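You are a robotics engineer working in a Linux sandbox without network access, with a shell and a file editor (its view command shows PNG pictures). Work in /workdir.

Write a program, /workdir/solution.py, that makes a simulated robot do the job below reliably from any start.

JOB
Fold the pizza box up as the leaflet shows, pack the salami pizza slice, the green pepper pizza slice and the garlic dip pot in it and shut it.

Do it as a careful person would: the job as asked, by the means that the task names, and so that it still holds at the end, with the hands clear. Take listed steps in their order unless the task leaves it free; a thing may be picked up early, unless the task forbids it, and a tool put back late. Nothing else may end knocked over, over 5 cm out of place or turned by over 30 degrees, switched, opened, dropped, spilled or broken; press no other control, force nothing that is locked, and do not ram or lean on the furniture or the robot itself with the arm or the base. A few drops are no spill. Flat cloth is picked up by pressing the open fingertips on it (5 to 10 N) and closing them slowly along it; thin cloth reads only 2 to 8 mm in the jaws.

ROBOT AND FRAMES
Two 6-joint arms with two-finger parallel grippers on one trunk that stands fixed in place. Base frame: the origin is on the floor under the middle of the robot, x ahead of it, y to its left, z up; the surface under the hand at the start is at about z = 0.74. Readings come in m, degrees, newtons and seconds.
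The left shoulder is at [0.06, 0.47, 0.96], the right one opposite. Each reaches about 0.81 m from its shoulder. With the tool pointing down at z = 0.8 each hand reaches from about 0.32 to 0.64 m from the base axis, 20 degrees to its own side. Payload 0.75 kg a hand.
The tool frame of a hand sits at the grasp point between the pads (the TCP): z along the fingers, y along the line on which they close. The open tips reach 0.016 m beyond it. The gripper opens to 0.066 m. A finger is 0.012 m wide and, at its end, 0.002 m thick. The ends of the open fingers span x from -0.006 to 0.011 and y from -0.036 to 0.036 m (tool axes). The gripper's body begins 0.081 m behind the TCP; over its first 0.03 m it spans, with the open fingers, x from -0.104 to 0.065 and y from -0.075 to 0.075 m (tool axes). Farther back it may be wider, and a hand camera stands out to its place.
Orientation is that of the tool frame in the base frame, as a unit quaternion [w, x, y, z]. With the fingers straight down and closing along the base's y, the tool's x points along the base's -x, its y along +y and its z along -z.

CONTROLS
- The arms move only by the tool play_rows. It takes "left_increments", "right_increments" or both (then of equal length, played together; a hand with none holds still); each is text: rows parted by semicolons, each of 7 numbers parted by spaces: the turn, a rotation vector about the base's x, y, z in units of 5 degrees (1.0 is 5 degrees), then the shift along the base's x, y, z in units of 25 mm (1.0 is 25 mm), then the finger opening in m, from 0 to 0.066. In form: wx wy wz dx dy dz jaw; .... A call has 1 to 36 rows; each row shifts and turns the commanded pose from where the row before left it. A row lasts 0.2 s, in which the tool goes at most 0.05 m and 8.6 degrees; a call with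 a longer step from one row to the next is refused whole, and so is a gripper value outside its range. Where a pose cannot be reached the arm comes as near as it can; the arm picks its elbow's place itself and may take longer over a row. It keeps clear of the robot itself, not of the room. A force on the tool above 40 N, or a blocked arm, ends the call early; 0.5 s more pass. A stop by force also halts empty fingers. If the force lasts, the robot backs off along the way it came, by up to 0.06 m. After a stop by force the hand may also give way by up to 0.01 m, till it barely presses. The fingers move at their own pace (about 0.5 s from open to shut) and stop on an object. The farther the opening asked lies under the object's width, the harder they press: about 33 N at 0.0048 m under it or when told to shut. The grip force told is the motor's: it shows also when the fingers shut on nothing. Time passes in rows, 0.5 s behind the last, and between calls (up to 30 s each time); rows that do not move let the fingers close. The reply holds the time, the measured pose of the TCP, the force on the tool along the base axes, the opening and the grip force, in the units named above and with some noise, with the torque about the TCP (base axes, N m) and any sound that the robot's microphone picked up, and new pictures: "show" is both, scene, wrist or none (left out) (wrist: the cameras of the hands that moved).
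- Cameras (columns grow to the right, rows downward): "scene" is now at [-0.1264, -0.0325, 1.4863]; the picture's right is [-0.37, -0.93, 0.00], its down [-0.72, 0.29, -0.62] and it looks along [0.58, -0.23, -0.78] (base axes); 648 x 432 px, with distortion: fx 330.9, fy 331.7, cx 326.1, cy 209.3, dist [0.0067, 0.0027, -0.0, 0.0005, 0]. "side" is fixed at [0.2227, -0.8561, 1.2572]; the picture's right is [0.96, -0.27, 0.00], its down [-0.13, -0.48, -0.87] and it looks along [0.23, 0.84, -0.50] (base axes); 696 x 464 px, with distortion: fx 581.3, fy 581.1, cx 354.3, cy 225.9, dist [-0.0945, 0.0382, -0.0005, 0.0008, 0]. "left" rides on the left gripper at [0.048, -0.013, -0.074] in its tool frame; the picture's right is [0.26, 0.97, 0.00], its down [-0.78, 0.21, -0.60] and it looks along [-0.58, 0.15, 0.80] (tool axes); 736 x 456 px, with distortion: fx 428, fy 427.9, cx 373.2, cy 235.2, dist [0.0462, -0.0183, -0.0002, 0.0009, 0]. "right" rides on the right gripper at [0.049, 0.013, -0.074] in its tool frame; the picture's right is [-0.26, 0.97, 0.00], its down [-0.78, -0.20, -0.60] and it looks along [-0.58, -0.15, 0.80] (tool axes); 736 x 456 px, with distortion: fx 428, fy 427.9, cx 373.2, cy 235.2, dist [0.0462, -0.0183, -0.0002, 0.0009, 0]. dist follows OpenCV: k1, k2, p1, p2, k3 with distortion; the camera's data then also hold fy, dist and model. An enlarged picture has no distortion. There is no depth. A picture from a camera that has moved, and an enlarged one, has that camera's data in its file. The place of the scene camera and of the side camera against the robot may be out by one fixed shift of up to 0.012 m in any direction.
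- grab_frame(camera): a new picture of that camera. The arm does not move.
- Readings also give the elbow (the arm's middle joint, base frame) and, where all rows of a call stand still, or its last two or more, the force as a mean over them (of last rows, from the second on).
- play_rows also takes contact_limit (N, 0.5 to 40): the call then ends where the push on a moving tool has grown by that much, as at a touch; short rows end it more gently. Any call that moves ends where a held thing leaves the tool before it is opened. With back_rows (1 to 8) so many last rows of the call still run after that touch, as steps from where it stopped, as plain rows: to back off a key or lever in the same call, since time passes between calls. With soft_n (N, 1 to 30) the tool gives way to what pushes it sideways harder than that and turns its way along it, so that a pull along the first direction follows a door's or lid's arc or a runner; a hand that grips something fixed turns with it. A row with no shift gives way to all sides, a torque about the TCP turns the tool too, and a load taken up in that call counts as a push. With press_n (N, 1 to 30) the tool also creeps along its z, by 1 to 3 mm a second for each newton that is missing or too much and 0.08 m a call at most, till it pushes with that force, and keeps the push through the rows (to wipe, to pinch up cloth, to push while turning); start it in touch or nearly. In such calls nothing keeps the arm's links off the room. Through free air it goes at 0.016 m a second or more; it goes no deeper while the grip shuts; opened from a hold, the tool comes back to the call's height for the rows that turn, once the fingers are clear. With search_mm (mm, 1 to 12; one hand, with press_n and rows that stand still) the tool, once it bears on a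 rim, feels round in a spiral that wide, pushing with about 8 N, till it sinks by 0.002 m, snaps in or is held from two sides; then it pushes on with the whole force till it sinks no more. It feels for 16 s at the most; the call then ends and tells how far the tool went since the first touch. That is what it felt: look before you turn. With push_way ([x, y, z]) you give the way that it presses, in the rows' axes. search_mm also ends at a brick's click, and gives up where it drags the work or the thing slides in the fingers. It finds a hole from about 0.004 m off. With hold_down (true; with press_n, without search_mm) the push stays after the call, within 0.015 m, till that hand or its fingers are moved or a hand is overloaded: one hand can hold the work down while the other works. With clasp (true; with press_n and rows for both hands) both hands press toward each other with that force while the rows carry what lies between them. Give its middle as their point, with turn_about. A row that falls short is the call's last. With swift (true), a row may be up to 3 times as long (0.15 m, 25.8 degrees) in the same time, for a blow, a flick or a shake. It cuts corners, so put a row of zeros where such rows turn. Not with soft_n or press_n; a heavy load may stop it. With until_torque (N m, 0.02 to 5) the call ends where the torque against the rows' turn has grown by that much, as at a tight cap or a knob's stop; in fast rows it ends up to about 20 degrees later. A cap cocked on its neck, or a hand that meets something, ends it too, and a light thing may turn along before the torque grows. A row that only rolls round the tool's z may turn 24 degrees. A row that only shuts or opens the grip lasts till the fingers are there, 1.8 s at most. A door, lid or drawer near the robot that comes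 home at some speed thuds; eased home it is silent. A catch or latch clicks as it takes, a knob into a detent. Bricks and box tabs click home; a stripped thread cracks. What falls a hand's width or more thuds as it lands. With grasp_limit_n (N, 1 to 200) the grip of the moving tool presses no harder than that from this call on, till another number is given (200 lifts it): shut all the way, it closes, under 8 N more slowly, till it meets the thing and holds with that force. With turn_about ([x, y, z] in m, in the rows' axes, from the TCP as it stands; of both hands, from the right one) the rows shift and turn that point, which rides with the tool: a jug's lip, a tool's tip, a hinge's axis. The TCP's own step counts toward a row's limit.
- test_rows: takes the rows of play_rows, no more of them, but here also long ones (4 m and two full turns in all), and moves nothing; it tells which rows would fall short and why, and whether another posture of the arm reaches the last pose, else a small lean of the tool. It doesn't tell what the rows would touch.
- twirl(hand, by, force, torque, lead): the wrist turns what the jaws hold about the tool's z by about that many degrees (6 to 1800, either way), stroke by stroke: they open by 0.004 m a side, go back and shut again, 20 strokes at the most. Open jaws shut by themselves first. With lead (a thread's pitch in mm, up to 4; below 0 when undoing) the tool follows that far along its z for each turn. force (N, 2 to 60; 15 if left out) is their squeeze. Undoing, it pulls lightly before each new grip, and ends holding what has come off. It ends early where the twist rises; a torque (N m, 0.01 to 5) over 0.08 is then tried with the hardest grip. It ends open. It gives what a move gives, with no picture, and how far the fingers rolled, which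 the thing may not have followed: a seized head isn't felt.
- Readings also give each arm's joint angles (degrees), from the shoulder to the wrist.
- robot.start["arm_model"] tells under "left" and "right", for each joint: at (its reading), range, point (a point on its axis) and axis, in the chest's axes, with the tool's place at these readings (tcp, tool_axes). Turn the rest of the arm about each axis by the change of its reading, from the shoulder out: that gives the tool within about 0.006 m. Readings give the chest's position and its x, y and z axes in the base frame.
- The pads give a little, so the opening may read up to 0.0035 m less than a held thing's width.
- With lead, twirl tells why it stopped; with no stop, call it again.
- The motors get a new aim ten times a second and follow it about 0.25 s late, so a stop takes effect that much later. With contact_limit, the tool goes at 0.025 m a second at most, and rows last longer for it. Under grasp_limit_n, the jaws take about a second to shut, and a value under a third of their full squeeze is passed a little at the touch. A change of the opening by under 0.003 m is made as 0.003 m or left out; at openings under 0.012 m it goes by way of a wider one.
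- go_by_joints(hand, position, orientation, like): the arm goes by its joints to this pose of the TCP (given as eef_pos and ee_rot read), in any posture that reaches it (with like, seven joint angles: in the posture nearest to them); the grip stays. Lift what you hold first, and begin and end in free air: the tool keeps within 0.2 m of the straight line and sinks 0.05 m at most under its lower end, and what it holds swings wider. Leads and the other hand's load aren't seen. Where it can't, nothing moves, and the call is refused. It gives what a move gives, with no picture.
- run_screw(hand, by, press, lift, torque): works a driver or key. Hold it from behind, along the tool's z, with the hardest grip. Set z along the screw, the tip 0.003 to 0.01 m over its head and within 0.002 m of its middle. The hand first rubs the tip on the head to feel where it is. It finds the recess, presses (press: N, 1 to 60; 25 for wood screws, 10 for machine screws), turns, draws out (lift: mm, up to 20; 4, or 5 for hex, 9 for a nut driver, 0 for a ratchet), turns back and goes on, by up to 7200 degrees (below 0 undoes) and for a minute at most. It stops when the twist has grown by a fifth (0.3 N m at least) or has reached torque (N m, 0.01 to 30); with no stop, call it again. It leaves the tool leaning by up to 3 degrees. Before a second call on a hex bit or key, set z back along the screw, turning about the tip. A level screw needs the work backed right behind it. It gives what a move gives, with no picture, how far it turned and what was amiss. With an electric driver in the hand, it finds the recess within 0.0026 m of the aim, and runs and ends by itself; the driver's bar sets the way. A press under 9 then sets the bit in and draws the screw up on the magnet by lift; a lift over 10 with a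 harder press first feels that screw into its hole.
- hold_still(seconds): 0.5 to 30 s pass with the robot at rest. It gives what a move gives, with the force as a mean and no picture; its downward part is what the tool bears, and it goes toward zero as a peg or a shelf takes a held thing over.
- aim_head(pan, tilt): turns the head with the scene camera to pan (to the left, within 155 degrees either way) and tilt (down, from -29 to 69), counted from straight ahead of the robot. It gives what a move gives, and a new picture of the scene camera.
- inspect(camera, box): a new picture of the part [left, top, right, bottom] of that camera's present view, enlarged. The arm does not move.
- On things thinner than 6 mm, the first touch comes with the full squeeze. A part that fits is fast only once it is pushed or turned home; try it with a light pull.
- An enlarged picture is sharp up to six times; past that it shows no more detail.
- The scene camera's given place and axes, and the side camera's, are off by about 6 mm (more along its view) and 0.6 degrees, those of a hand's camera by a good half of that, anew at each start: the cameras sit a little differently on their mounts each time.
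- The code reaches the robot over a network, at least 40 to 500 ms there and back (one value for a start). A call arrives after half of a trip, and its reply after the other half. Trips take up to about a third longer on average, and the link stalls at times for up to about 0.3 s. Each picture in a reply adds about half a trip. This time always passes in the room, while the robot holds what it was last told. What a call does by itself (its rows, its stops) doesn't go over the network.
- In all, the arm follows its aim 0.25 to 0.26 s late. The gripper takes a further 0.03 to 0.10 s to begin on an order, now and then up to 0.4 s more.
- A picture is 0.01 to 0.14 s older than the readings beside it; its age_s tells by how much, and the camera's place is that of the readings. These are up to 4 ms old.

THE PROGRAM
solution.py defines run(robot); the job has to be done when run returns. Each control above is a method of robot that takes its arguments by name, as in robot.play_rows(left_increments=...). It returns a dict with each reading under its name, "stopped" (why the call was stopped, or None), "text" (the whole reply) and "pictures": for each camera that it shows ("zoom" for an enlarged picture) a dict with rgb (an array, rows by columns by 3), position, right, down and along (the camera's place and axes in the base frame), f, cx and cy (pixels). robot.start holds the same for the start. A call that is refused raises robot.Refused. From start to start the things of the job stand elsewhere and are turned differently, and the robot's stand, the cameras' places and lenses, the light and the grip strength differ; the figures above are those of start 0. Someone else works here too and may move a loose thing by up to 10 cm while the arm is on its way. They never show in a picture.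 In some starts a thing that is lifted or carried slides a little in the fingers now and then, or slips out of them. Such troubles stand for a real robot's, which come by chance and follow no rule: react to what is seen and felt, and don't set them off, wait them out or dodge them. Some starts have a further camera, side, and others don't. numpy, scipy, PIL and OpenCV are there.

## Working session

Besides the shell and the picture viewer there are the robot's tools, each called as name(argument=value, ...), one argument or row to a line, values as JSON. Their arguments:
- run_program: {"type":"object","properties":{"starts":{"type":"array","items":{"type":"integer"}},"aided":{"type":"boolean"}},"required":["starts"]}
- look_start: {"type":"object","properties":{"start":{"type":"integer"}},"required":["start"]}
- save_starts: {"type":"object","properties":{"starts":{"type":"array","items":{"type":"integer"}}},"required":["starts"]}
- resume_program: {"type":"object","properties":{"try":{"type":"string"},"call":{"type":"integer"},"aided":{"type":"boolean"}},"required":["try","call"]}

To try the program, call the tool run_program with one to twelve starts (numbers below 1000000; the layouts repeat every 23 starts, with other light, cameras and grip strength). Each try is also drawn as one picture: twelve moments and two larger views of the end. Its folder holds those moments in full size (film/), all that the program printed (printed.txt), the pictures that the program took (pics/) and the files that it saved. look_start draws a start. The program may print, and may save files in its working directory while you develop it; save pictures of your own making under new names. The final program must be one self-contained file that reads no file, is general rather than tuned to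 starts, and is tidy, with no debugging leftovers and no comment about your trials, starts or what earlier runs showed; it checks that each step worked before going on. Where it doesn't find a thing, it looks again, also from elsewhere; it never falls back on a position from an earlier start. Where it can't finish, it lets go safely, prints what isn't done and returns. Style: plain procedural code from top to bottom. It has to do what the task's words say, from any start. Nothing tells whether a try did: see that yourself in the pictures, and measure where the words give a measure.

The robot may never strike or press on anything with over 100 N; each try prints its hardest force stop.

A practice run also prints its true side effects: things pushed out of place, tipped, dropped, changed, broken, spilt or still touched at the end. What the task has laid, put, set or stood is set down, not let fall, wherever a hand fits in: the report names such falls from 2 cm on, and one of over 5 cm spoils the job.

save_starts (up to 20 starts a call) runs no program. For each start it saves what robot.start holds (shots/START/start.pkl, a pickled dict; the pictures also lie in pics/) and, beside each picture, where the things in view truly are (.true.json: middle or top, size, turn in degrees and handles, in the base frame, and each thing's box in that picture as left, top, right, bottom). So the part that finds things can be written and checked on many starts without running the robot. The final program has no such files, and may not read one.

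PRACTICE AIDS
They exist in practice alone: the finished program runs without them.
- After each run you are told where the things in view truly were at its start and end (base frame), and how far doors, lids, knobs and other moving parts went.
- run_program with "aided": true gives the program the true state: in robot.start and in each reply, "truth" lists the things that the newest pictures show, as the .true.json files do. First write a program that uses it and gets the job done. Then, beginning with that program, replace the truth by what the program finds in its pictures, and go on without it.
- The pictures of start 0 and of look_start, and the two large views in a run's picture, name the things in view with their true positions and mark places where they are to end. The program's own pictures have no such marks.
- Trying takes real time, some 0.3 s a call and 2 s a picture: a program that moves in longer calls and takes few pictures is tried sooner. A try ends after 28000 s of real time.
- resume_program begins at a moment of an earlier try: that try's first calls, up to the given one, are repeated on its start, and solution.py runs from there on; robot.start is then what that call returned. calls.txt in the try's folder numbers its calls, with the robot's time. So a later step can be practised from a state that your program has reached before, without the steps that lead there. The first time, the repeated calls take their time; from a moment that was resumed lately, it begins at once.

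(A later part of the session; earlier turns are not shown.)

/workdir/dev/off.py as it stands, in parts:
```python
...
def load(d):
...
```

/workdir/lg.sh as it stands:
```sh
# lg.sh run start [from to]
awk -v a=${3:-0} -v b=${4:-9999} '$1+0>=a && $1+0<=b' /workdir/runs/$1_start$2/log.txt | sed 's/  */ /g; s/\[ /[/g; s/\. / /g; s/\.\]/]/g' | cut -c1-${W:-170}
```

View /workdir/runs/039_start4/film.png

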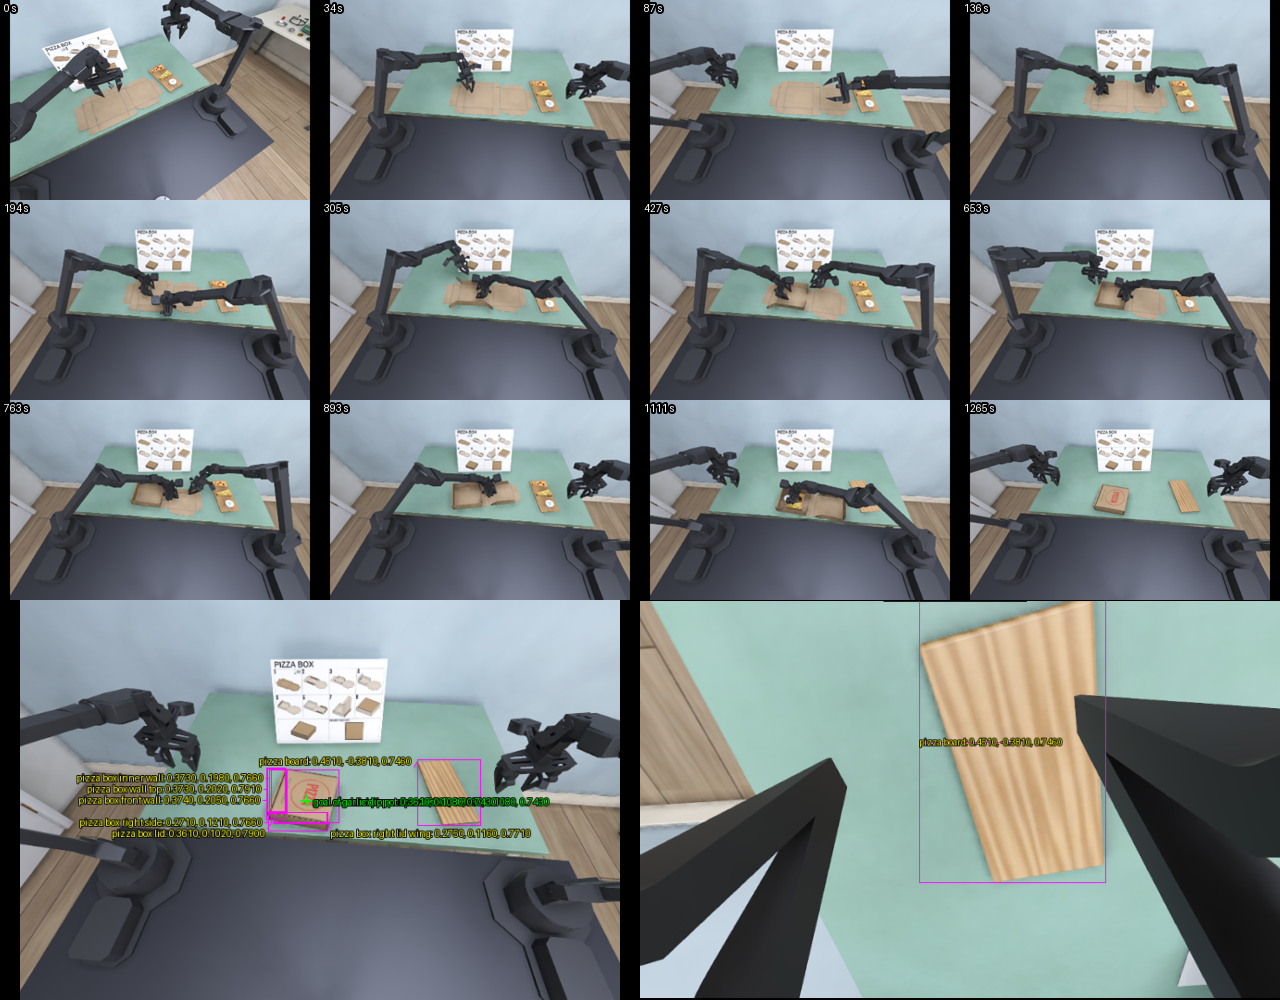

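```bash
cd /workdir; for s in 7 9 12 21; do echo == $s; sh lg.sh 039 $s | awk '/MARK shut_lid/{f=1} f' | cut -c1-130 | sed -n '1,24p'; done; ls runs/039_start4/*.jpg | tail -22 | xargs -n1 basename | tr '\n' ' '
```

```text
== 7
493 MARK shut_lid
497 rim l [91 40.3 36.5] F [-2 -1 8] gap 1.9 box 0 -1 1 0.0 -0.0? 92.6? 91.0? 78.0?
502 pinch r [89.6 -262.1 27.7] F [2 1 0] gap 2.4 box 0 -1 1 0.1 0.0 91.1 91.0? 78.0
503 raised r [88 -170.6 147.8] F [-10 -19 0] gap 2.6 box 0 -1 1 43.9 12.3 89.8 91.0? 78.0
508 look [350.4 101.1 -6.6] vis [-0.5 1.4 0.4] 0.84 {'back wall': 10.7}
509 under r [24 -306.8 27.1] F [-4 -3 5] gap 0.0 box 1 -0 -0 10.7? 1.5 92.3 90.9 78.0
510 lid 51 r [23.1 -232 167.8] F [0 -1 -7] gap 0.0 box 1 -0 -0 10.7? 12.7 92.3 90.9 78.0
511 lid 90 r [19.9 -104.5 145.7] F [-5 -9 1] gap 0.0 box 1 -0 -0 78.9 13.1 92.3 90.9 78.0
512 lid 129 r [20.7 -42 116.4] F [-4 -10 3] gap 0.0 box 1 -0 -0 90.5 39.2 92.3 90.9 78.0
516 look [351.4 102.1 -6.6] vis [-1 1.3 0.4] 0.93 {'back wall': 90.5, 'lid': 39.8, 'far back ear': 90.0}
518 ajar r [20.9 -16.1 71.6] F [-5 -11 8] gap 0.0 box 1 -0 -0 90.5 77.6 92.3 90.9 77.8
519 look [351.4 103.1 -6.6] vis [-1 0.3 0.3] 0.91 {'lid': 77.6}
522 tuck l [-1.2 68.8 69 ] F [-7 7 4] gap 0.0 box 0 -19 2 86.9 86.5 92.2 90.8 56.0
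522 r [15.8 -13.2 67.4] F [1 -1 4] gap 0.0 box 0 -19 2 
524 tuck l [-3.6 64.6 64.6] F [0 1 5] gap 0.0 box 0 -20 2 89.2 87.9 92.2 90.8 33.4
524 r [15.6 -10.7 61.1] F [-4 -7 10] gap 0.0 box 0 -20 2 
525 tuck l [-5.3 71.9 60.8] F [2 -3 1] gap 0.0 box 0 -20 2 90.1 88.8 92.2 90.8 2.5
525 r [15.6 -9.8 57.8] F [-3 -7 14] gap 0.0 box 0 -20 2 
527 tuck l [0.3 108.6 67.3] F [7 -3 -6] gap 0.0 box 0 -20 2 90.5 88.5 92.2 90.8 1.9
527 r [15.6 -9.3 57.8] F [0 2 16] gap 0.0 box 0 -20 2 
528 home 12 r [16.1 -8.4 58.1] F [-4 -8 21] gap 0.0 box 1 -18 2 90.6 88.5 92.2 90.8 1.3
529 home 16 r [16.4 -7.9 58 ] F [-2 -2 24] gap 0.0 box 1 -17 2 90.6 88.4 92.2 90.8 0.4
530 look [349.5 86.1 -4.6] vis [-0.5 1.3 -0.3] 0.90 {'lid': 88.4, 'flap': 0.4}
531 press l [2.2 70 53.4] F [-3 1 17] gap 0.0 box 0 -1 0 89.9 90.2 92.2 90.8 -36.4
== 9
489 MARK shut_lid
493 rim l [91.5 40.9 38.3] F [-4 2 9] gap 2.0 box 0 -1 -0 0.0 -0.0? 97.4? 92.3? 76.9
496 pinch r [82.8 -265.9 22.7] F [-1 -2 3] gap 2.3 box -0 -0 -0 0.0? -0.0 97.7 92.2 76.9
497 raised r [86.7 -173.3 149.1] F [-8 -17 1] gap 3.5 box -0 -0 -0 0.0? 13.1 92.3 92.2 76.9
502 look [351.3 102.1 -6.5] vis [-0.1 0.9 -0.3] 0.82 {'back wall': 10.6, 'lid': 2.4}
503 under r [21.8 -306.3 29.1] F [-4 -4 4] gap 0.0 box 0 -1 0 10.6? 2.7 96.6 92.2 76.9
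504 lid 51 r [18 -230.2 168.1] F [-3 -2 -5] gap 0.0 box 0 -1 0 10.6? 13.7 96.6 92.2 76.9
505 lid 90 r [17.3 -104.3 145.4] F [-5 -9 0] gap 0.0 box 0 -1 0 78.9 14.4 96.6 92.2 76.9
506 lid 129 r [18.1 -43 116.2] F [-6 -10 2] gap 0.0 box 0 -1 0 90.5 40.0 96.6 92.2 76.9
510 look [351.3 102.1 -6.5] vis [0.2 1.8 0.2] 0.97 {'back wall': 90.5, 'lid': 40.5, 'far back ear': 90.0}
512 ajar r [17.8 -16.9 67.5] F [-4 -7 5] gap 0.0 box -0 -2 -0 90.5 81.5 96.6 92.2 67.2
513 look [351.3 102.1 -6.5] vis [0 1.3 -0.3] 0.96 {'lid': 81.5, 'flap': 67.2}
517 tuck l [-2.1 67.3 69.5] F [-6 6 3] gap 0.0 box -0 -16 0 87.0 87.6 96.6 92.2 49.6
517 r [10.9 -14.8 65.7] F [6 6 -3] gap 0.0 box -0 -16 0 
519 tuck l [-3.4 63.2 66.3] F [0 1 3] gap 0.0 box 0 -17 0 90.5 86.8 96.6 92.2 33.1
519 r [10.5 -10.5 61.4] F [-2 -6 10] gap 0.0 box 0 -17 0 
520 tuck l [-4.9 71.1 62.4] F [1 -2 4] gap 0.0 box 0 -17 0 90.5 88.4 96.6 92.2 3.2
520 r [10.4 -10.3 58.5] F [-4 -9 15] gap 0.0 box 0 -17 0 
522 tuck l [-0.5 107 68.8] F [6 -3 -6] gap 0.0 box -0 -16 0 90.5 88.4 96.6 92.2 2.8
522 r [10.8 -9.7 58.4] F [-1 0 15] gap 0.0 box -0 -16 0 
523 home 12 r [11.7 -8.1 58.5] F [-5 -9 21] gap 0.0 box 1 -15 0 90.6 88.4 96.6 92.2 2.2
524 home 16 r [12 -7.6 58.5] F [-6 -12 22] gap 0.0 box 1 -15 0 90.5 88.5 96.6 92.2 1.7
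525 look [350.4 88.1 -6.5] vis [0.5 2.6 0.1] 0.96 {'lid': 88.5, 'flap': 1.7}
526 press l [1.8 68.6 53.8] F [-4 1 18] gap 0.0 box -1 -3 -0 89.6 90.5 96.6 92.2 -36.7
== 12
468 MARK shut_lid
472 rim l [90.3 40.8 36.9] F [-8 4 11] gap 1.8 box -1 -2 0 0.0 -0.0? 99.3? 90.7? 77.7?
475 pinch r [80.9 -266 23.2] F [-1 -1 2] gap 2.5 box -1 -1 -1 0.0? 0.0 99.2 90.7 77.7
476 raised r [83 -174.8 147.6] F [-8 -18 1] gap 3.5 box -2 -1 -1 0.0? 16.7 92.9 90.7 77.7
481 look [348.5 101.1 -6.8] vis [-0.3 1 -0.1] 0.98 {'back wall': 9.5, 'lid': 3.5}
482 under r [21.4 -309.5 28.8] F [-4 -3 6] gap 0.0 box 0 -1 0 9.5? 3.6 97.5 90.7 77.7
483 lid 51 r [18.3 -232.4 167.8] F [-2 -2 -6] gap 0.0 box 0 -1 0 9.5? 16.5 97.5 90.7 77.7
484 lid 90 r [16.3 -105.5 146.1] F [-5 -9 2] gap 0.0 box 0 -1 0 76.0 17.2 97.5 90.7 77.7
485 lid 129 r [16.4 -43.8 115.6] F [-5 -12 3] gap 0.0 box 0 -1 0 90.5 38.8 97.5 90.7 77.7
489 look [348.5 101.1 -6.8] vis [-0 1.9 0.2] 1.00 {'back wall': 90.5, 'lid': 39.2, 'far back ear': 90.0}
491 ajar r [18.3 -17.9 70.5] F [-6 -11 7] gap 0.0 box 1 -1 -0 90.5 77.6 97.4 90.6 77.6
492 look [349.5 102.1 -6.8] vis [-1 0.9 -0.3] 0.91 {'lid': 77.6}
497 tuck l [-2.8 69.4 68.7] F [-6 6 3] gap 0.0 box 0 -18 1 86.9 86.6 97.4 90.6 55.3
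497 r [12.7 -16.5 66.3] F [4 5 1] gap 0.0 box 0 -18 1 
499 tuck l [-6 63.7 65.4] F [1 1 3] gap 0.0 box 0 -19 1 90.5 86.8 97.4 90.6 33.6
499 r [11.8 -12.1 60.4] F [-5 -10 11] gap 0.0 box 0 -19 1 
500 tuck l [-7.3 70.3 61.9] F [1 -2 3] gap 0.0 box 0 -19 1 90.5 88.5 97.4 90.6 1.6
500 r [11.8 -12 57 ] F [-1 -5 17] gap 0.0 box 0 -19 1 
502 tuck l [-3 106.6 67.1] F [7 -3 -6] gap 0.0 box 0 -19 1 90.5 88.6 97.4 90.6 0.9
502 r [11.7 -11.8 57 ] F [-5 -9 14] gap 0.0 box 0 -19 1 
503 home 12 r [12.2 -10.9 56.9] F [-7 -15 22] gap 0.0 box 0 -19 1 90.6 88.5 97.4 90.6 0.2
504 home 16 r [12.7 -10.2 57 ] F [-6 -12 25] gap 0.0 box 1 -18 1 90.6 88.5 97.4 90.6 -0.3
505 look [347.6 85.1 -5.8] vis [-1.1 1.6 0.1] 0.90 {'lid': 88.5, 'flap': -0.3}
506 press l [0.1 68.6 54 ] F [1 -1 16] gap 0.0 box 1 -2 -0 90.2 89.8 97.4 90.6 -36.6
== 21
493 MARK shut_lid
497 rim l [91.8 40.9 36.8] F [8 -3 0] gap 1.9 box 1 -0 -0 0.0 -0.0? 99.8? 89.5? 78.2?
500 pinch r [83.9 -262.1 26.8] F [-3 -2 2] gap 2.6 box 1 1 -0 0.0? 0.1 99.7 89.5 78.2
501 raised r [85.2 -171.7 147.4] F [-7 -17 1] gap 3.8 box -1 3 -0 0.0? 14.6 93.0 89.5 78.2
506 look [350.4 105.9 -6.8] vis [-0.9 0.1 -0.4] 0.80 {'back wall': 10.1, 'lid': 3.3}
507 under r [20.2 -307.4 28.7] F [-4 -2 5] gap 0.0 box 1 -0 0 10.1? 3.3 98.7 89.5 78.2
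508 lid 51 r [19.6 -230.6 166.7] F [0 -2 -6] gap 0.0 box 1 -0 0 10.1? 15.9 98.7 89.5 78.2
509 lid 90 r [17.2 -100.9 145.9] F [-5 -7 2] gap 0.0 box 1 -0 0 77.3 16.1 98.7 89.5 78.2
510 lid 129 r [19.7 -40.5 116.7] F [-4 -10 2] gap 0.0 box 1 -0 0 90.5 38.8 98.7 89.5 78.2
514 look [349.4 105.9 -6.8] vis [-0.1 1.1 0.1] 0.93 {'back wall': 90.5, 'lid': 39.3, 'far back ear': 90.0}
516 ajar r [20.8 -15.9 71.7] F [-5 -14 8] gap 0.0 box 1 1 -0 90.5 77.6 98.7 89.5 78.1
517 look [350.4 107.9 -6.8] vis [-0.5 0.5 -0.2] 0.91 {'lid': 77.6}
522 tuck l [-1.5 68.4 69.2] F [-7 7 3] gap 0.0 box 0 -14 0 87.0 87.7 98.7 89.5 48.9
522 r [13.6 -13.9 65.3] F [-2 -6 3] gap 0.0 box 0 -14 0 
524 tuck l [-3 66.4 64.2] F [-1 2 5] gap 0.0 box 0 -14 0 89.4 88.0 98.7 89.5 28.8
524 r [13.6 -11.6 60.9] F [-1 -4 11] gap 0.0 box 0 -14 0 
525 tuck l [-5.4 70.6 60.9] F [1 -3 2] gap 0.0 box 0 -14 0 90.5 88.4 98.7 89.5 2.9
525 r [13.7 -10.5 58.2] F [-2 -7 18] gap 0.0 box 0 -14 0 
527 tuck l [0.4 106.6 67.1] F [7 -3 -4] gap 0.0 box 0 -14 0 90.5 88.4 98.7 89.5 2.6
527 r [13.8 -10.1 58.2] F [1 2 15] gap 0.0 box 0 -14 0 
528 home 12 r [14.3 -8.9 58.3] F [-3 -6 21] gap 0.0 box 0 -13 0 90.6 88.4 98.7 89.5 2.0
529 home 16 r [14.5 -8.4 58.3] F [-7 -11 24] gap 0.0 box 1 -12 0 90.6 88.5 98.7 89.5 1.2
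530 look [349.4 96.9 -6.8] vis [-0.9 0.9 0.4] 0.89 {'lid': 88.5, 'flap': 1.2}
531 press l [2.6 69.3 53.4] F [0 -3 14] gap 0.0 box 1 -1 -0 90.1 89.9 98.7 89.5 -36.3
p435_zoom.jpg p437_right.jpg p439_right.jpg p447_right.jpg p453_right.jpg p458_right.jpg p461_zoom.jpg p462_zoom.jpg p464_right.jpg p466_right.jpg p475_right.jpg p481_right.jpg p486_right.jpg p489_zoom.jpg p504_zoom.jpg p512_zoom.jpg p515_zoom.jpg p521_zoom.jpg p524_zoom.jpg p528_zoom.jpg p537_zoom.jpg p539_zoom.jpg 
```

```bash
cd /workdir; python3 - <<'E'
import pickle,glob
L=pickle.load(open('runs/039_start4/log.pkl','rb'))
for k,t in L[-1]['T'].items(): print(k,{a:b for a,b in t.items() if a not in('name','box')})
E
grep -n "flap" dev/t5.py dev/t6.py dev/tx.py dev/e*.py dev/x1.py | cut -c1-200 | head -30
```

```text
pizza box {'centre': [0.362, 0.109, 0.741], 'size': [0.183, 0.193, 0.003], 'yaw': 173.0, 'tilt': 0, 'foot_top_z': [0.74, 0.743]}
salami pizza slice {'centre': [0.405, 0.091, 0.753], 'size': [0.104, 0.057, 0.021], 'yaw': 69.0, 'tilt': 0, 'foot_top_z': [0.743, 0.764]}
inside {'top': [0.361, 0.108, 0.743], 'size': [0.156, 0.156], 'yaw': 173.0}
green pepper pizza slice {'centre': [0.318, 0.105, 0.753], 'size': [0.104, 0.057, 0.021], 'yaw': 96.0, 'tilt': 0, 'foot_top_z': [0.743, 0.764]}
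garlic dip pot {'centre': [0.37, 0.152, 0.754], 'size': [0.052, 0.052, 0.022], 'yaw': -87.0, 'tilt': 0, 'foot_top_z': [0.743, 0.765]}
right back ear {'centre': [0.285, 0.023, 0.766], 'handles': [[0.306, 0.021, 0.762]], 'moves': 'turns', 'axis': [-0.01, 0.0, 1.0], 'pivot': [0.258, 0.027, 0.767], 'now': 90.0, 'shut_open': [90.0, 0.0]}
right side {'centre': [0.271, 0.121, 0.766], 'moves': 'turns', 'axis': [0.12, 0.99, 0.0], 'pivot': [0.271, 0.121, 0.741], 'now': 89.6, 'shut_open': [90.0, 0.0]}
back wall {'centre': [0.35, 0.014, 0.766], 'moves': 'turns', 'axis': [-0.99, 0.12, 0.0], 'pivot': [0.35, 0.013, 0.741], 'now': 90.5, 'shut_open': [90.0, 0.0]}
right lid wing {'centre': [0.275, 0.116, 0.771], 'handles': [[0.276, 0.127, 0.757]], 'moves': 'turns', 'axis': [-0.12, -0.99, 0.0], 'pivot': [0.274, 0.113, 0.79], 'now': 90.3, 'shut_open': [90.0, 0.0]}
right front ear {'centre': [0.311, 0.21, 0.766], 'handles': [[0.334, 0.207, 0.762]], 'moves': 'turns', 'axis': [0.01, 0.0, -1.0], 'pivot': [0.282, 0.213, 0.767], 'now': 89.6, 'shut_open': [90.0, 0.0]}
pizza board {'centre': [0.451, -0.381, 0.746], 'size': [0.125, 0.27, 0.012], 'yaw': -80.0, 'tilt': 0, 'foot_top_z': [0.74, 0.752]}
lid {'centre': [0.361, 0.102, 0.79], 'moves': 'turns', 'axis': [-0.99, 0.12, 0.0], 'pivot': [0.349, 0.011, 0.79], 'now': 92.6, 'shut_open': [90.0, 0.0]}
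front wall {'centre': [0.374, 0.205, 0.766], 'moves': 'turns', 'axis': [0.99, -0.12, 0.0], 'pivot': [0.374, 0.205, 0.741], 'now': 89.4, 'shut_open': [90.0, 0.0]}
left back ear {'centre': [0.414, 0.009, 0.766], 'handles': [[0.393, 0.011, 0.756]], 'moves': 'turns', 'axis': [-0.01, 0.0, -1.0], 'pivot': [0.441, 0.005, 0.767], 'now': 90.0, 'shut_open': [90.0, 0.0]}
left side {'centre': [0.453, 0.098, 0.766], 'moves': 'turns', 'axis': [-0.12, -0.99, 0.0], 'pivot': [0.452, 0.098, 0.741], 'now': 89.6, 'shut_open': [90.0, 0.0]}
wall top {'centre': [0.373, 0.202, 0.791], 'moves': 'turns', 'axis': [0.99, -0.12, 0.0], 'pivot': [0.374, 0.206, 0.79], 'now': 89.6, 'shut_open': [90.0, 0.0]}
lid flap {'centre': [0.372, 0.194, 0.77], 'handles': [[0.372, 0.194, 0.757]], 'moves': 'turns', 'axis': [-0.99, 0.12, 0.0], 'pivot': [0.372, 0.193, 0.79], 'now': 87.0, 'shut_open': [90.0, 0.0]}
inner wall {'centre': [0.373, 0.198, 0.766], 'handles': [[0.373, 0.198, 0.75]], 'moves': 'turns', 'axis': [0.99, -0.12, 0.0], 'pivot': [0.373, 0.199, 0.791], 'now': 89.6, 'shut_open': [90.0, 0.0]}
left front ear {'centre': [0.435, 0.194, 0.766], 'handles': [[0.413, 0.197, 0.757]], 'moves': 'turns', 'axis': [0.01, 0.0, 1.0], 'pivot': [0.464, 0.19, 0.767], 'now': 89.6, 'shut_open': [90.0, 0.0]}
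left lid wing {'centre': [0.445, 0.095, 0.771], 'handles': [[0.444, 0.106, 0.758]], 'moves': 'turns', 'axis': [0.12, 0.99, 0.0], 'pivot': [0.447, 0.091, 0.79], 'now': 98.4, 'shut_open': [90.0, 0.0]}
leaflet {'centre': [0.749, 0.057, 0.873], 'size': [0.42, 0.193, 0.265], 'yaw': -84.0, 'tilt': 0, 'foot_top_z': [0.74, 1.005]}
dev/t5.py:171:LPS=['back wall','lid','far wing','near wing','flap']
dev/t5.py:182:    f=S['folds']['flap']
dev/t5.py:267:def flap():
dev/t5.py:268:    fold_up('flap','right',WSPOT,39.5,142,(0,0),8);clear('right');let_go('left');look();peek(P=(0,-150,0),size=500)
dev/t6.py:86:        return at(p,force*load,np.interp(a,[90,150],[16,34 if name=='flap' else 16]),jaw=np.interp(a,[30,70],[OPEN,30]))
dev/t6.py:175:LPS=['back wall','lid','far wing','near wing','flap']
dev/t6.py:274:def flap():
dev/t6.py:275:    fold_up('flap','right',WSPOT,39.5,142,(0,0),8);clear('right');let_go('left');look();peek(P=(0,-150,0),size=500)
```

```bash
cd /workdir; python3 - <<'E'
import pickle,glob,os
for d in sorted(glob.glob('runs/0*')):
    f=d+'/log.pkl'
    if not os.path.exists(f): continue
    try: L=pickle.load(open(f,'rb'))
    except Exception as e: continue
    v=[]
    for r in L:
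        if not isinstance(r,dict): continue
        T=r.get('T') or {t['name'].replace('pizza box ',''):t for t in r.get('truth',[])}
        if 'lid flap' in T: v.append(T['lid flap'].get('now',0))
    if v and max(v)>20:
        i=v.index(max(v)); print(d,max(v),v[i:i+8])
E
```

```text
runs/033_start15 139.5 [139.5, 78.6, 78.6, 78.6, 78.6, 78.6, 78.6, 78.6]
runs/034_start15 78.6 [78.6, 78.6, 78.6, 78.6, 78.6, 78.6, 78.6, 78.6]
runs/035_start15 78.6 [78.6, 78.6, 78.6, 78.6, 78.6, 78.6, 78.6, 78.6]
runs/036_start15 172.0 [172.0, 97.8, 97.8, 97.8, 97.8, 97.8, 97.8, 97.8]
runs/037_start15 95.1 [95.1, 88.2, 88.8, 88.8, 88.8, 88.7, 88.7, 88.6]
runs/039_start12 137.7 [137.7, 77.8, 77.8, 77.8, 77.8, 77.8, 77.8, 77.8]
runs/039_start21 137.9 [137.9, 78.3, 78.3, 78.3, 78.3, 78.3, 78.2, 78.2]
runs/039_start4 141.1 [141.1, 79.1, 79.1, 79.1, 79.1, 79.1, 79.0, 79.0]
runs/039_start7 138.1 [138.1, 78.0, 78.0, 78.0, 78.0, 78.0, 78.0, 78.0]
runs/039_start9 136.6 [136.6, 76.9, 76.9, 76.9, 76.9, 76.9, 76.9, 76.9]
```

```bash
cd /workdir; sh lg.sh 036 15 | cut -c1-150 | head -70; echo; sh lg.sh 037 15 | cut -c1-150 | tail -32; sed -n 262,309p dev/t6.py | cut -c1-220
```

```text
298 MARK close
305 over 93 r [-21.5 -6.3 32.2] rot [0.3 1.9 0.9] F [5 -5 3] gap 30.1 box 0 -3 1 127.3
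306 over 108 r [-21.2 -8.4 27.5] rot [-0.3 1.4 0.9] F [1 -3 3] gap 30.1 box 0 -3 1 131.9
307 over 120 r [-15 -8.4 25 ] rot [-0.6 0.8 1 ] F [2 -4 4] gap 30.1 box 0 -3 1 126.1
308 over 132 r [-16 -6.8 23.3] rot [-0.4 0.4 0.8] F [3 -5 6] gap 29.8 box 0 -3 1 130.0
309 more 146 r [-18.3 -5.2 16.3] rot [-0.1 -0.2 0.4] F [-1 3 6] gap 29.8 box 0 -3 1 143.7
310 more 160 r [-20.4 -4 9.9] rot [-0.5 -0 0.2] F [4 -13 8] gap 29.5 box 0 -3 1 160.2
311 more 172 r [-21.2 -2.6 5.2] rot [-0.3 -0.4 0.4] F [5 -15 10] gap 29.5 box 0 -3 1 172.0
311 held r [-21.2 -2.6 5.2] rot [-0.3 -0.4 0.4] F [5 -15 10] gap 29.5 box 0 -3 1 172.0
312 back r [4 3.1 28.1] rot [0 0.3 -0 ] F [1 -1 -3] gap 30.1 box 0 -3 1 97.8
323 grip l [90.9 41.2 28 ] rot [0.2 -0.1 0.1] F [6 -6 0] gap 2.2 box -1 0 0 
325 there l [91 40.2 28.8] rot [0.1 -0.1 0.1] F [12 -6 -5] gap 2.2 box -46 -45 -18 
337 down r [0.6 -2.2 12.2] rot [-0.5 -0.5 0.2] F [0 -15 0] gap 66.0 box 0 0 -0 
337 [305.5 -428.4 22 ] 92.0 0 0.0
338 grip r [0.2 -1.3 12.2] rot [-0.4 -0.4 0.1] F [0 -12 0] gap 38.7 box 0 0 -0 
338 [308.4 -428.1 22 ] 93.0 0 2.1
339 up r [-0 2.3 19.1] rot [0.6 -0.3 0 ] F [-1 -15 -6] gap 38.1 box 0 0 -0 
339 [305.6 -429.4 29 ] 93.0 1 1.7
341 over r [450.7 204 16 ] rot [0.1 0 -0 ] F [-6 3 -2] gap 37.8 box 0 0 -0 
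341 [43.8 -14.5 29 ] 71.0 1 1.5
342 set r [450.8 204.4 -0 ] rot [0.1 0.2 0.1] F [-11 8 3] gap 37.8 box 0 0 -0 
342 [43.8 -14.5 14 ] 71.0 0 1.6
343 open r [451.9 204.1 0.8] rot [0.1 -0.1 0.4] F [-12 9 3] gap 50.8 box 0 0 -0 
343 [43.7 -13.5 13 ] 71.0 0 0.0
345 off r [451.5 205.2 94.1] rot [0.1 0.1 0.4] F [5 -4 -4] gap 50.8 box 0 0 -0 
345 [43.7 -13.5 13 ] 71.0 0 0.1
353 down r [0.5 -1.7 12 ] rot [-0.4 0 0.1] F [0 -8 -3] gap 65.7 box 0 0 -0 
353 [222 -447.2 22 ] 101.0 0 0.2
354 grip r [-0.6 0.8 12.2] rot [0.3 -0 -0.3] F [1 2 0] gap 34.4 box 0 0 -0 
354 [223 -447.1 23 ] 102.0 0 4.2
355 up r [-0.2 2.9 19.9] rot [0.9 -0.1 -0 ] F [-1 -4 -6] gap 34.4 box 0 0 -0 
355 [220.1 -448.5 30 ] 102.0 1 4.8
359 over r [493.6 128.6 13.8] rot [-0.1 0.1 0.3] F [12 -10 -6] gap 34.4 box 0 0 -0 
359 [-44.6 -15.7 27 ] 99.0 1 4.2
360 set r [492.4 130.9 -0.3] rot [0.3 0.5 0.6] F [-10 8 3] gap 34.4 box 0 0 -0 
360 [-46.4 -17.9 13 ] 99.0 0 4.7
361 open r [494.5 129.5 0.3] rot [-0 -0.3 0.5] F [0 1 1] gap 46.5 box 0 0 -0 
361 [-46.4 -17.9 13 ] 99.0 0 0.1
363 off r [495.3 129.6 98.1] rot [0 0 0.6] F [0 0 -6] gap 46.5 box 0 0 -0 
363 [-46.4 -17.9 13 ] 99.0 0 0.0
367 down r [0.8 0.3 20.6] rot [-0.1 -0.2 0.1] F [-1 6 7] gap 65.4 box 0 0 -0 
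367 [135.5 -466.4 23 ] -83.0 0 0.0
368 grip r [0.7 -1.2 20.6] rot [-0.3 0 0.3] F [-1 7 4] gap 46.8 box 0 0 -0 
368 [137.5 -466.2 23 ] -82.0 0 4.3
369 up r [0.8 -0.8 35 ] rot [-0.3 0 -0 ] F [-1 -6 -7] gap 46.8 box 0 0 -0 
369 [136.5 -466.3 37 ] -83.0 0 4.3
373 over r [518.7 81.8 21.6] rot [0.3 0.3 -0.1] F [12 -4 -6] gap 46.8 box 0 0 -0 
373 [0.1 37.2 27 ] -89.0 1 4.5
374 set r [519.6 80.1 11.7] rot [-0.1 -0 0.1] F [-14 8 5] gap 46.8 box 0 0 -0 
374 [1 38.3 17 ] -89.0 0 4.3
375 open r [520.3 80.6 11.8] rot [-0.1 -0.3 0.2] F [-9 6 4] gap 58.9 box 0 0 -0 
375 [1 38.3 14 ] -89.0 0 0.0
377 off r [518.9 81.4 95.2] rot [0.2 0.4 0.4] F [1 -1 -6] gap 58.9 box 0 0 -0 
377 [1 38.3 14 ] -89.0 0 0.0
382 MARK lid
387 rim l [90.8 38.5 38.2] rot [-0.2 0.2 -0.3] F [-10 2 8] gap 1.9 box 0 0 -0 0.0 -0.0 98.4 89.1? 97.7
390 pinch r [168.7 63.7 22.4] rot [-0.1 0.2 -0.3] F [1 1 3] gap 2.5 box -0 1 -0 -0.0 -0.0 99.0 89.1 97.7
392 raise 29 r [138.2 64.1 94.8] rot [-0 0.3 0.2] F [9 -6 -1] gap 3.1 box 0 0 -0 17.4 11.6 95.4 89.1 97.7
393 raise 62 r [71.5 64.7 149.2] rot [-0.3 -0 0.2] F [17 -7 1] gap 3.7 box 0 0 -0 42.0 17.7 91.9 89.1 97.7
394 down r [142.4 63.6 88.1] rot [-0 -0.1 0.2] F [-9 7 -3] gap 2.8 box 0 0 -0 16.2 8.8 96.4 89.1 97.7
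395 let r [141.9 63.4 88.4] rot [-0 0.3 0.2] F [-8 7 -4] gap 26.0 box 0 0 -0 9.8 4.5 96.4 89.1 97.7
398 rest r [269.3 3.5 41.9] rot [0.5 -0.2 0 ] F [1 -4 5] gap 0.0 box 0 0 -0 9.8 4.5 96.4 89.1 97.7
399 under r [206.3 4.1 31.7] rot [0.3 -0.3 0 ] F [4 -4 4] gap 0.0 box 0 0 -0 11.3 4.9 96.4 89.1 97.7
401 lid 42 r [155.8 3.5 141.8] rot [0.5 0.8 -0.4] F [0 3 -4] gap 0.0 box 0 0 -0 29.4 17.8 96.4 89.1 97.7
403 lid 69 r [66.3 0.7 157.6] rot [-0.2 0.4 -0.5] F [8 -4 1] gap 0.0 box 0 0 -0 53.5 19.2 96.4 89.1 97.7
405 lid 97 r [-9.7 -1 147.6] rot [-0.4 0.5 -0.3] F [10 -6 2] gap 0.0 box 0 0 -0 81.3 18.7 96.4 89.1 97.7
407 lid 115 r [-42.5 -1.1 137.7] rot [-0.6 -0.1 0 ] F [12 -6 0] gap 0.0 box 0 0 -0 90.5 25.1 96.4 89.1 97.7
409 lid 130 r [-64.9 -1.2 123.1] rot [-0.3 0.1 -0.1] F [13 -4 2] gap 0.0 box 0 0 -0 90.5 40.6 96.4 89.1 97.7
409 MARK half
413 lid 144 r [-80.8 -1.4 105.5] rot [-0.6 0.2 -0.2] F [11 -5 3] gap 0.0 box -0 1 -0 90.5 54.3 96.4 89.1 97.7

376 lid 42 r [161.5 3.4 141.9] rot [0.1 0.2 -0.3] F [2 0 -7] gap 0.0 box 0 0 -0 26.5 20.1 97.1 89.1 78.6
378 lid 69 r [68.7 1.1 159.3] rot [-0.2 0.1 -0.2] F [7 -6 1] gap 0.0 box 0 0 -0 50.1 23.2 97.1 89.1 78.6
380 lid 97 r [-7.5 0.3 139.1] rot [-0.2 -0.2 -0.1] F [9 -3 2] gap 0.0 box 0 0 -0 78.9 21.9 97.1 89.1 78.6
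382 lid 115 r [-36.3 -0.3 126.3] rot [-0.2 0.1 -0.2] F [11 -5 3] gap 0.0 box 0 0 -0 90.5 24.7 97.1 89.1 78.6
384 lid 130 r [-54.2 -0.5 114 ] rot [-0.4 0.1 -0.2] F [10 -4 3] gap 0.0 box 0 0 -0 90.5 39.3 97.1 89.1 78.6
384 MARK half
389 lid 144 r [-68.1 -0.7 97.4] rot [-0.4 -0.2 0.3] F [11 -5 2] gap 0.0 box 0 0 -0 90.5 54.4 97.1 89.1 78.6
390 lid 158 r [-77.9 -0.5 77.4] rot [-0.1 -0.3 -0.2] F [9 -3 4] gap 0.0 box 0 0 -0 90.5 71.6 97.1 89.1 78.6
391 ready r [-78.3 -0.7 72.7] rot [-0.3 -0.3 -0.3] F [9 -5 5] gap 0.0 box 0 0 -0 90.5 75.6 97.1 89.1 78.6
392 tuck 98 82 l [0.8 97.6 81.4] rot [0.3 -0.1 -0.1] F [-6 4 2] gap 0.0 box 0 0 -0 90.5 76.0 97.1 89.1 78.6
392 r [-78.7 -0.7 72.3] rot [-0.3 -0.2 -0.1] F [8 -5 4] gap 0.0 box 0 0 -0 
393 tuck 90 82 l [0 85.4 83.6] rot [-0.1 -0.4 -0.1] F [-8 5 2] gap 0.0 box 0 -2 -0 86.3 81.1 97.1 89.1 80.0
393 r [-79.6 -2.8 72.1] rot [-0.4 -0.4 -0.1] F [5 -3 4] gap 0.0 box 0 -2 -0 
394 tuck 80 82 l [5.2 80.5 85 ] rot [-0.5 -0.5 1.2] F [-6 13 6] gap 0.0 box -0 -6 1 86.2 81.2 97.1 89.1 79.8
394 r [-80.4 -3 73.2] rot [-0.6 -0.2 -0 ] F [13 -5 5] gap 0.0 box -0 -6 1 
396 tuck 81 72 l [4.5 81.7 74.7] rot [-0.2 -0.5 0.5] F [2 10 8] gap 0.0 box -0 -9 1 86.3 81.1 97.1 89.0 80.5
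396 r [-83.1 -2.1 74.1] rot [-0.1 -0.1 0.2] F [15 -5 9] gap 0.0 box -0 -9 1 
397 tuck 82 60 l [4.6 83.7 60.9] rot [-0.2 -0.2 0.6] F [2 8 5] gap 0.0 box -0 -9 1 90.6 76.3 97.1 89.0 94.3
397 r [-88 -1.6 75.1] rot [0.1 0.8 0.1] F [15 -4 16] gap 0.0 box -0 -9 1 
398 tuck 83 59 l [4 84 60.3] rot [-0.3 -0.2 0.4] F [2 7 5] gap 0.0 box -0 -9 1 90.8 76.1 97.1 89.0 94.9
398 r [-88.4 -1.4 75 ] rot [0.1 1 0.2] F [15 -4 23] gap 0.0 box -0 -9 1 
400 tuck 105 66 l [1 102.5 67.6] rot [-0 -0.4 -0.5] F [8 -4 -5] gap 0.0 box -3 -12 1 90.1 92.0 97.1 89.0 88.2
400 r [-85.2 -6.2 52.1] rot [-0.2 -0.6 0.8] F [-2 1 8] gap 0.0 box -3 -12 1 
401 home 10 r [-86.6 -5.3 51.6] rot [0 -0.2 0.8] F [10 -6 18] gap 0.0 box -2 -11 1 90.6 91.5 97.1 89.0 88.8
402 home 16 r [-86.8 -5.2 51.5] rot [0.1 -0.3 1 ] F [5 -3 23] gap 0.0 box -2 -11 1 90.6 91.5 97.1 89.0 88.8
403 press l [-0.8 69.1 47.6] rot [0.7 -0.7 -0.9] F [0 -1 10] gap 0.0 box -2 -11 1 90.5 91.5 97.1 89.0 88.8
406 half off l [-1.1 69 47.6] rot [0.8 -0.5 -1.2] F [-1 -1 11] gap 0.0 box -2 -11 1 90.4 91.7 97.1 89.0 88.6
407 off l [1.6 67.4 63.5] rot [0.1 -0.7 -0.3] F [3 -2 -6] gap 0.0 box -2 -11 1 87.4 92.1 97.1 89.0 87.5
411 end l [-84.4 320.1 195.7] rot [-0.1 -0.4 -0.4] F [8 -1 1] gap 66.0 box 0 0 0 87.4? 92.1 97.1 89.0 87.5
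414 later l [-87 320.8 195.3] rot [-0.1 -0.1 -0.5] F [2 0 0] gap 66.0 box 0 0 0 87.4? 92.1 97.1 89.0 87.5
414 MARK end
414 END {'front wall': 89.4, 'wall top': 91.4, 'inner wall': 87.8, 'back wall': 87.4, 'lid': 92.1, 'flap': 87.5, 'far side': 89.4, 'near side': 91.0, 
    roll_front();look()
@step
def wings():
    if S['folds']['wall top']<85: raise Trouble('tabs')
    carry(400,146,-2);look()
    hold('left',WSPOT,22)
    fold_up('far wing','right',WSPOT,41,166,(0,-285),8);clear('right');let_go('left');look()
@step
def wing2():
    carry(*WPOSE);look();hold('left',WSPOT,22)
    fold_up('near wing','right',WSPOT,41,166,(0,-285),8);clear('right');look()
@step
def flap():
    fold_up('flap','right',WSPOT,39.5,142,(0,0),8);clear('right');let_go('left');look();peek(P=(0,-150,0),size=500)
FOOD={'salami pizza slice':(42,-23,76),'green pepper pizza slice':(-42,-23,104),'garlic dip pot':(0,42,90)}
def food(name):
    if 'dry' in D: x,y,yaw=FT[name]
    else:
        t=D['T'][name];x,y,yaw=t['centre'][0]*1000,t['centre'][1]*1000,t['yaw']
    if 'pot' in name: return frame([x,y,12],turn(Z,90))
    return frame([x-11*cos(yaw),y-11*sin(yaw),12],turn(Z,yaw))
FT={'salami pizza slice':(611,-359,92),'green pepper pizza slice':(526,-368,101),'garlic dip pot':(439,-378,0)}
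def pack(name):
    D['tag']=name;hand='right';pot='pot' in name
    x,y,yaw=FOOD[name];goal=S['box']@frame([x,y,CARD],turn(Z,yaw));T=food(name)
    lean=33 if pot else 22;R=tool(X*sin(lean)-Z*cos(lean),Y)
    def at(T,up,jaw): return way(T,[0,0,(20 if pot else 11)+up],R,jaw,[1,0,0 if pot else 10])
    def rep(tag):
        st(tag,hand,T)
        if 'dry' not in D: t=D['T'][name];note('  ',unapply(S['box'],np.array(t['centre'])*1000-Z*TABLE),t['yaw'],t['tilt'],S['reply']['right_gripper_force'])
    travel(hand,at(T,90,OPEN),at(T,32,OPEN));settle(hand,within=1.5)
    go(hand,at(T,0,OPEN),step=8);settle(hand,within=1.5);rep('down')
    go(hand,at(T,0,0),rest=7,grasp_limit_n=5 if pot else 4);rep('grip')
    width=gap(hand);S['carrying']=True
    go(hand,at(T,15,0),step=5);rep('up')
    ok=go(hand,at(T,70,0),at(goal,76,0),at(goal,14,0),step=20);settle(hand,within=1.5);rep('over');S['carrying']=False
    go(hand,at(goal,-1,0),step=4,rest=2);rep('set')
    go(hand,at(goal,-1,min(OPEN,width+12)),rest=3);rep('open')
    go(hand,at(goal,25,min(OPEN,width+12)),step=8,rest=0);go(hand,risen(hand));rep('off')
@step
def close():
    if min(S['folds'][n] for n in LPS[2:])<70: raise Trouble('wings')
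    carry(352,102,-6);look()
    for n in FOOD: pack(n)
    go('right',ARM['right']['aim'],grasp_limit_n=200);clear('right');look();peek()
@step
def lid():
    shut_lid()
```

```bash
cd /workdir; sh lg.sh 036 15 413 | cut -c1-150 | head -40; ls runs/036_start15/ | head -30
```

```text
413 lid 144 r [-80.8 -1.4 105.5] rot [-0.6 0.2 -0.2] F [11 -5 3] gap 0.0 box -0 1 -0 90.5 54.3 96.4 89.1 97.7
414 lid 160 r [-92.8 -1.6 77.9] rot [-0.4 -0.4 0.1] F [11 -5 4] gap 0.0 box -0 1 -0 90.5 74.3 96.4 89.1 97.7
415 lid 166 r [-95.5 -1.5 66.9] rot [-0.5 -0.7 0.1] F [11 -5 3] gap 0.0 box -0 1 -0 90.5 81.8 96.4 89.1 97.7
417 in 79 r [-97.4 -1 61.4] rot [-0.2 -0.2 0.2] F [5 -3 3] gap 0.0 box -0 1 -0 90.5 85.5 96.4 89.1 97.6
418 in 82 r [-96.7 -1 54 ] rot [-0.4 -0.6 0.1] F [9 -4 4] gap 0.0 box -0 1 -0 90.4 90.6 96.4 89.1 97.6
419 in 86 r [-98.9 -0.5 51.9] rot [-0.2 -0.5 0.4] F [13 -5 7] gap 0.0 box -0 1 -0 90.5 91.7 96.4 89.1 97.7
420 in 90 r [-101.1 0.4 51.5] rot [-0.2 -0 0.3] F [13 -5 11] gap 0.0 box 1 1 -0 90.5 91.7 96.4 89.1 97.7
422 home r [-102.1 0.9 51.2] rot [0.2 0.1 0.5] F [2 1 18] gap 0.0 box 1 2 -0 90.6 91.6 96.4 89.1 97.9
423 press l [-0.7 72.6 47.7] rot [0.7 -0.1 -0.6] F [2 1 11] gap 0.0 box 1 2 -0 90.6 91.7 96.4 89.1 98.7
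426 half off l [-0.8 72.3 47.7] rot [0.5 0 -0.4] F [0 1 12] gap 0.0 box 1 2 -0 90.5 91.8 96.4 89.1 99.8
430 end l [-85.8 322.6 198.1] rot [0.1 -0.3 -0.1] F [8 -2 1] gap 66.0 box 0 0 -0 85.4? 56.5 96.4 89.1 97.6
433 later l [-88 323.8 197.4] rot [0.1 -0.2 0.1] F [2 0 0] gap 66.0 box 0 0 -0 85.4? 56.5 96.4 89.1 97.6
433 MARK end
433 END {'front wall': 89.4, 'wall top': 91.4, 'inner wall': 87.8, 'back wall': 85.4, 'lid': 56.5, 'flap': 97.6, 'far side': 89.4, 'near side': 91.0, 
calls.txt
film
film.png
log.pkl
log.txt
mark_close.pkl
mark_end.pkl
mark_half.pkl
mark_lid.pkl
p320_scene.jpg
p329_scene.jpg
p381_scene.jpg
p382_zoom.jpg
p391_scene.jpg
p398_scene.jpg
p401_scene.jpg
p403_scene.jpg
p405_scene.jpg
p407_scene.jpg
p409_scene.jpg
p410_zoom.jpg
p416_zoom.jpg
p421_zoom.jpg
p430_scene.jpg
p431_zoom.jpg
p433_scene.jpg
pics
printed.txt
solution.py
```

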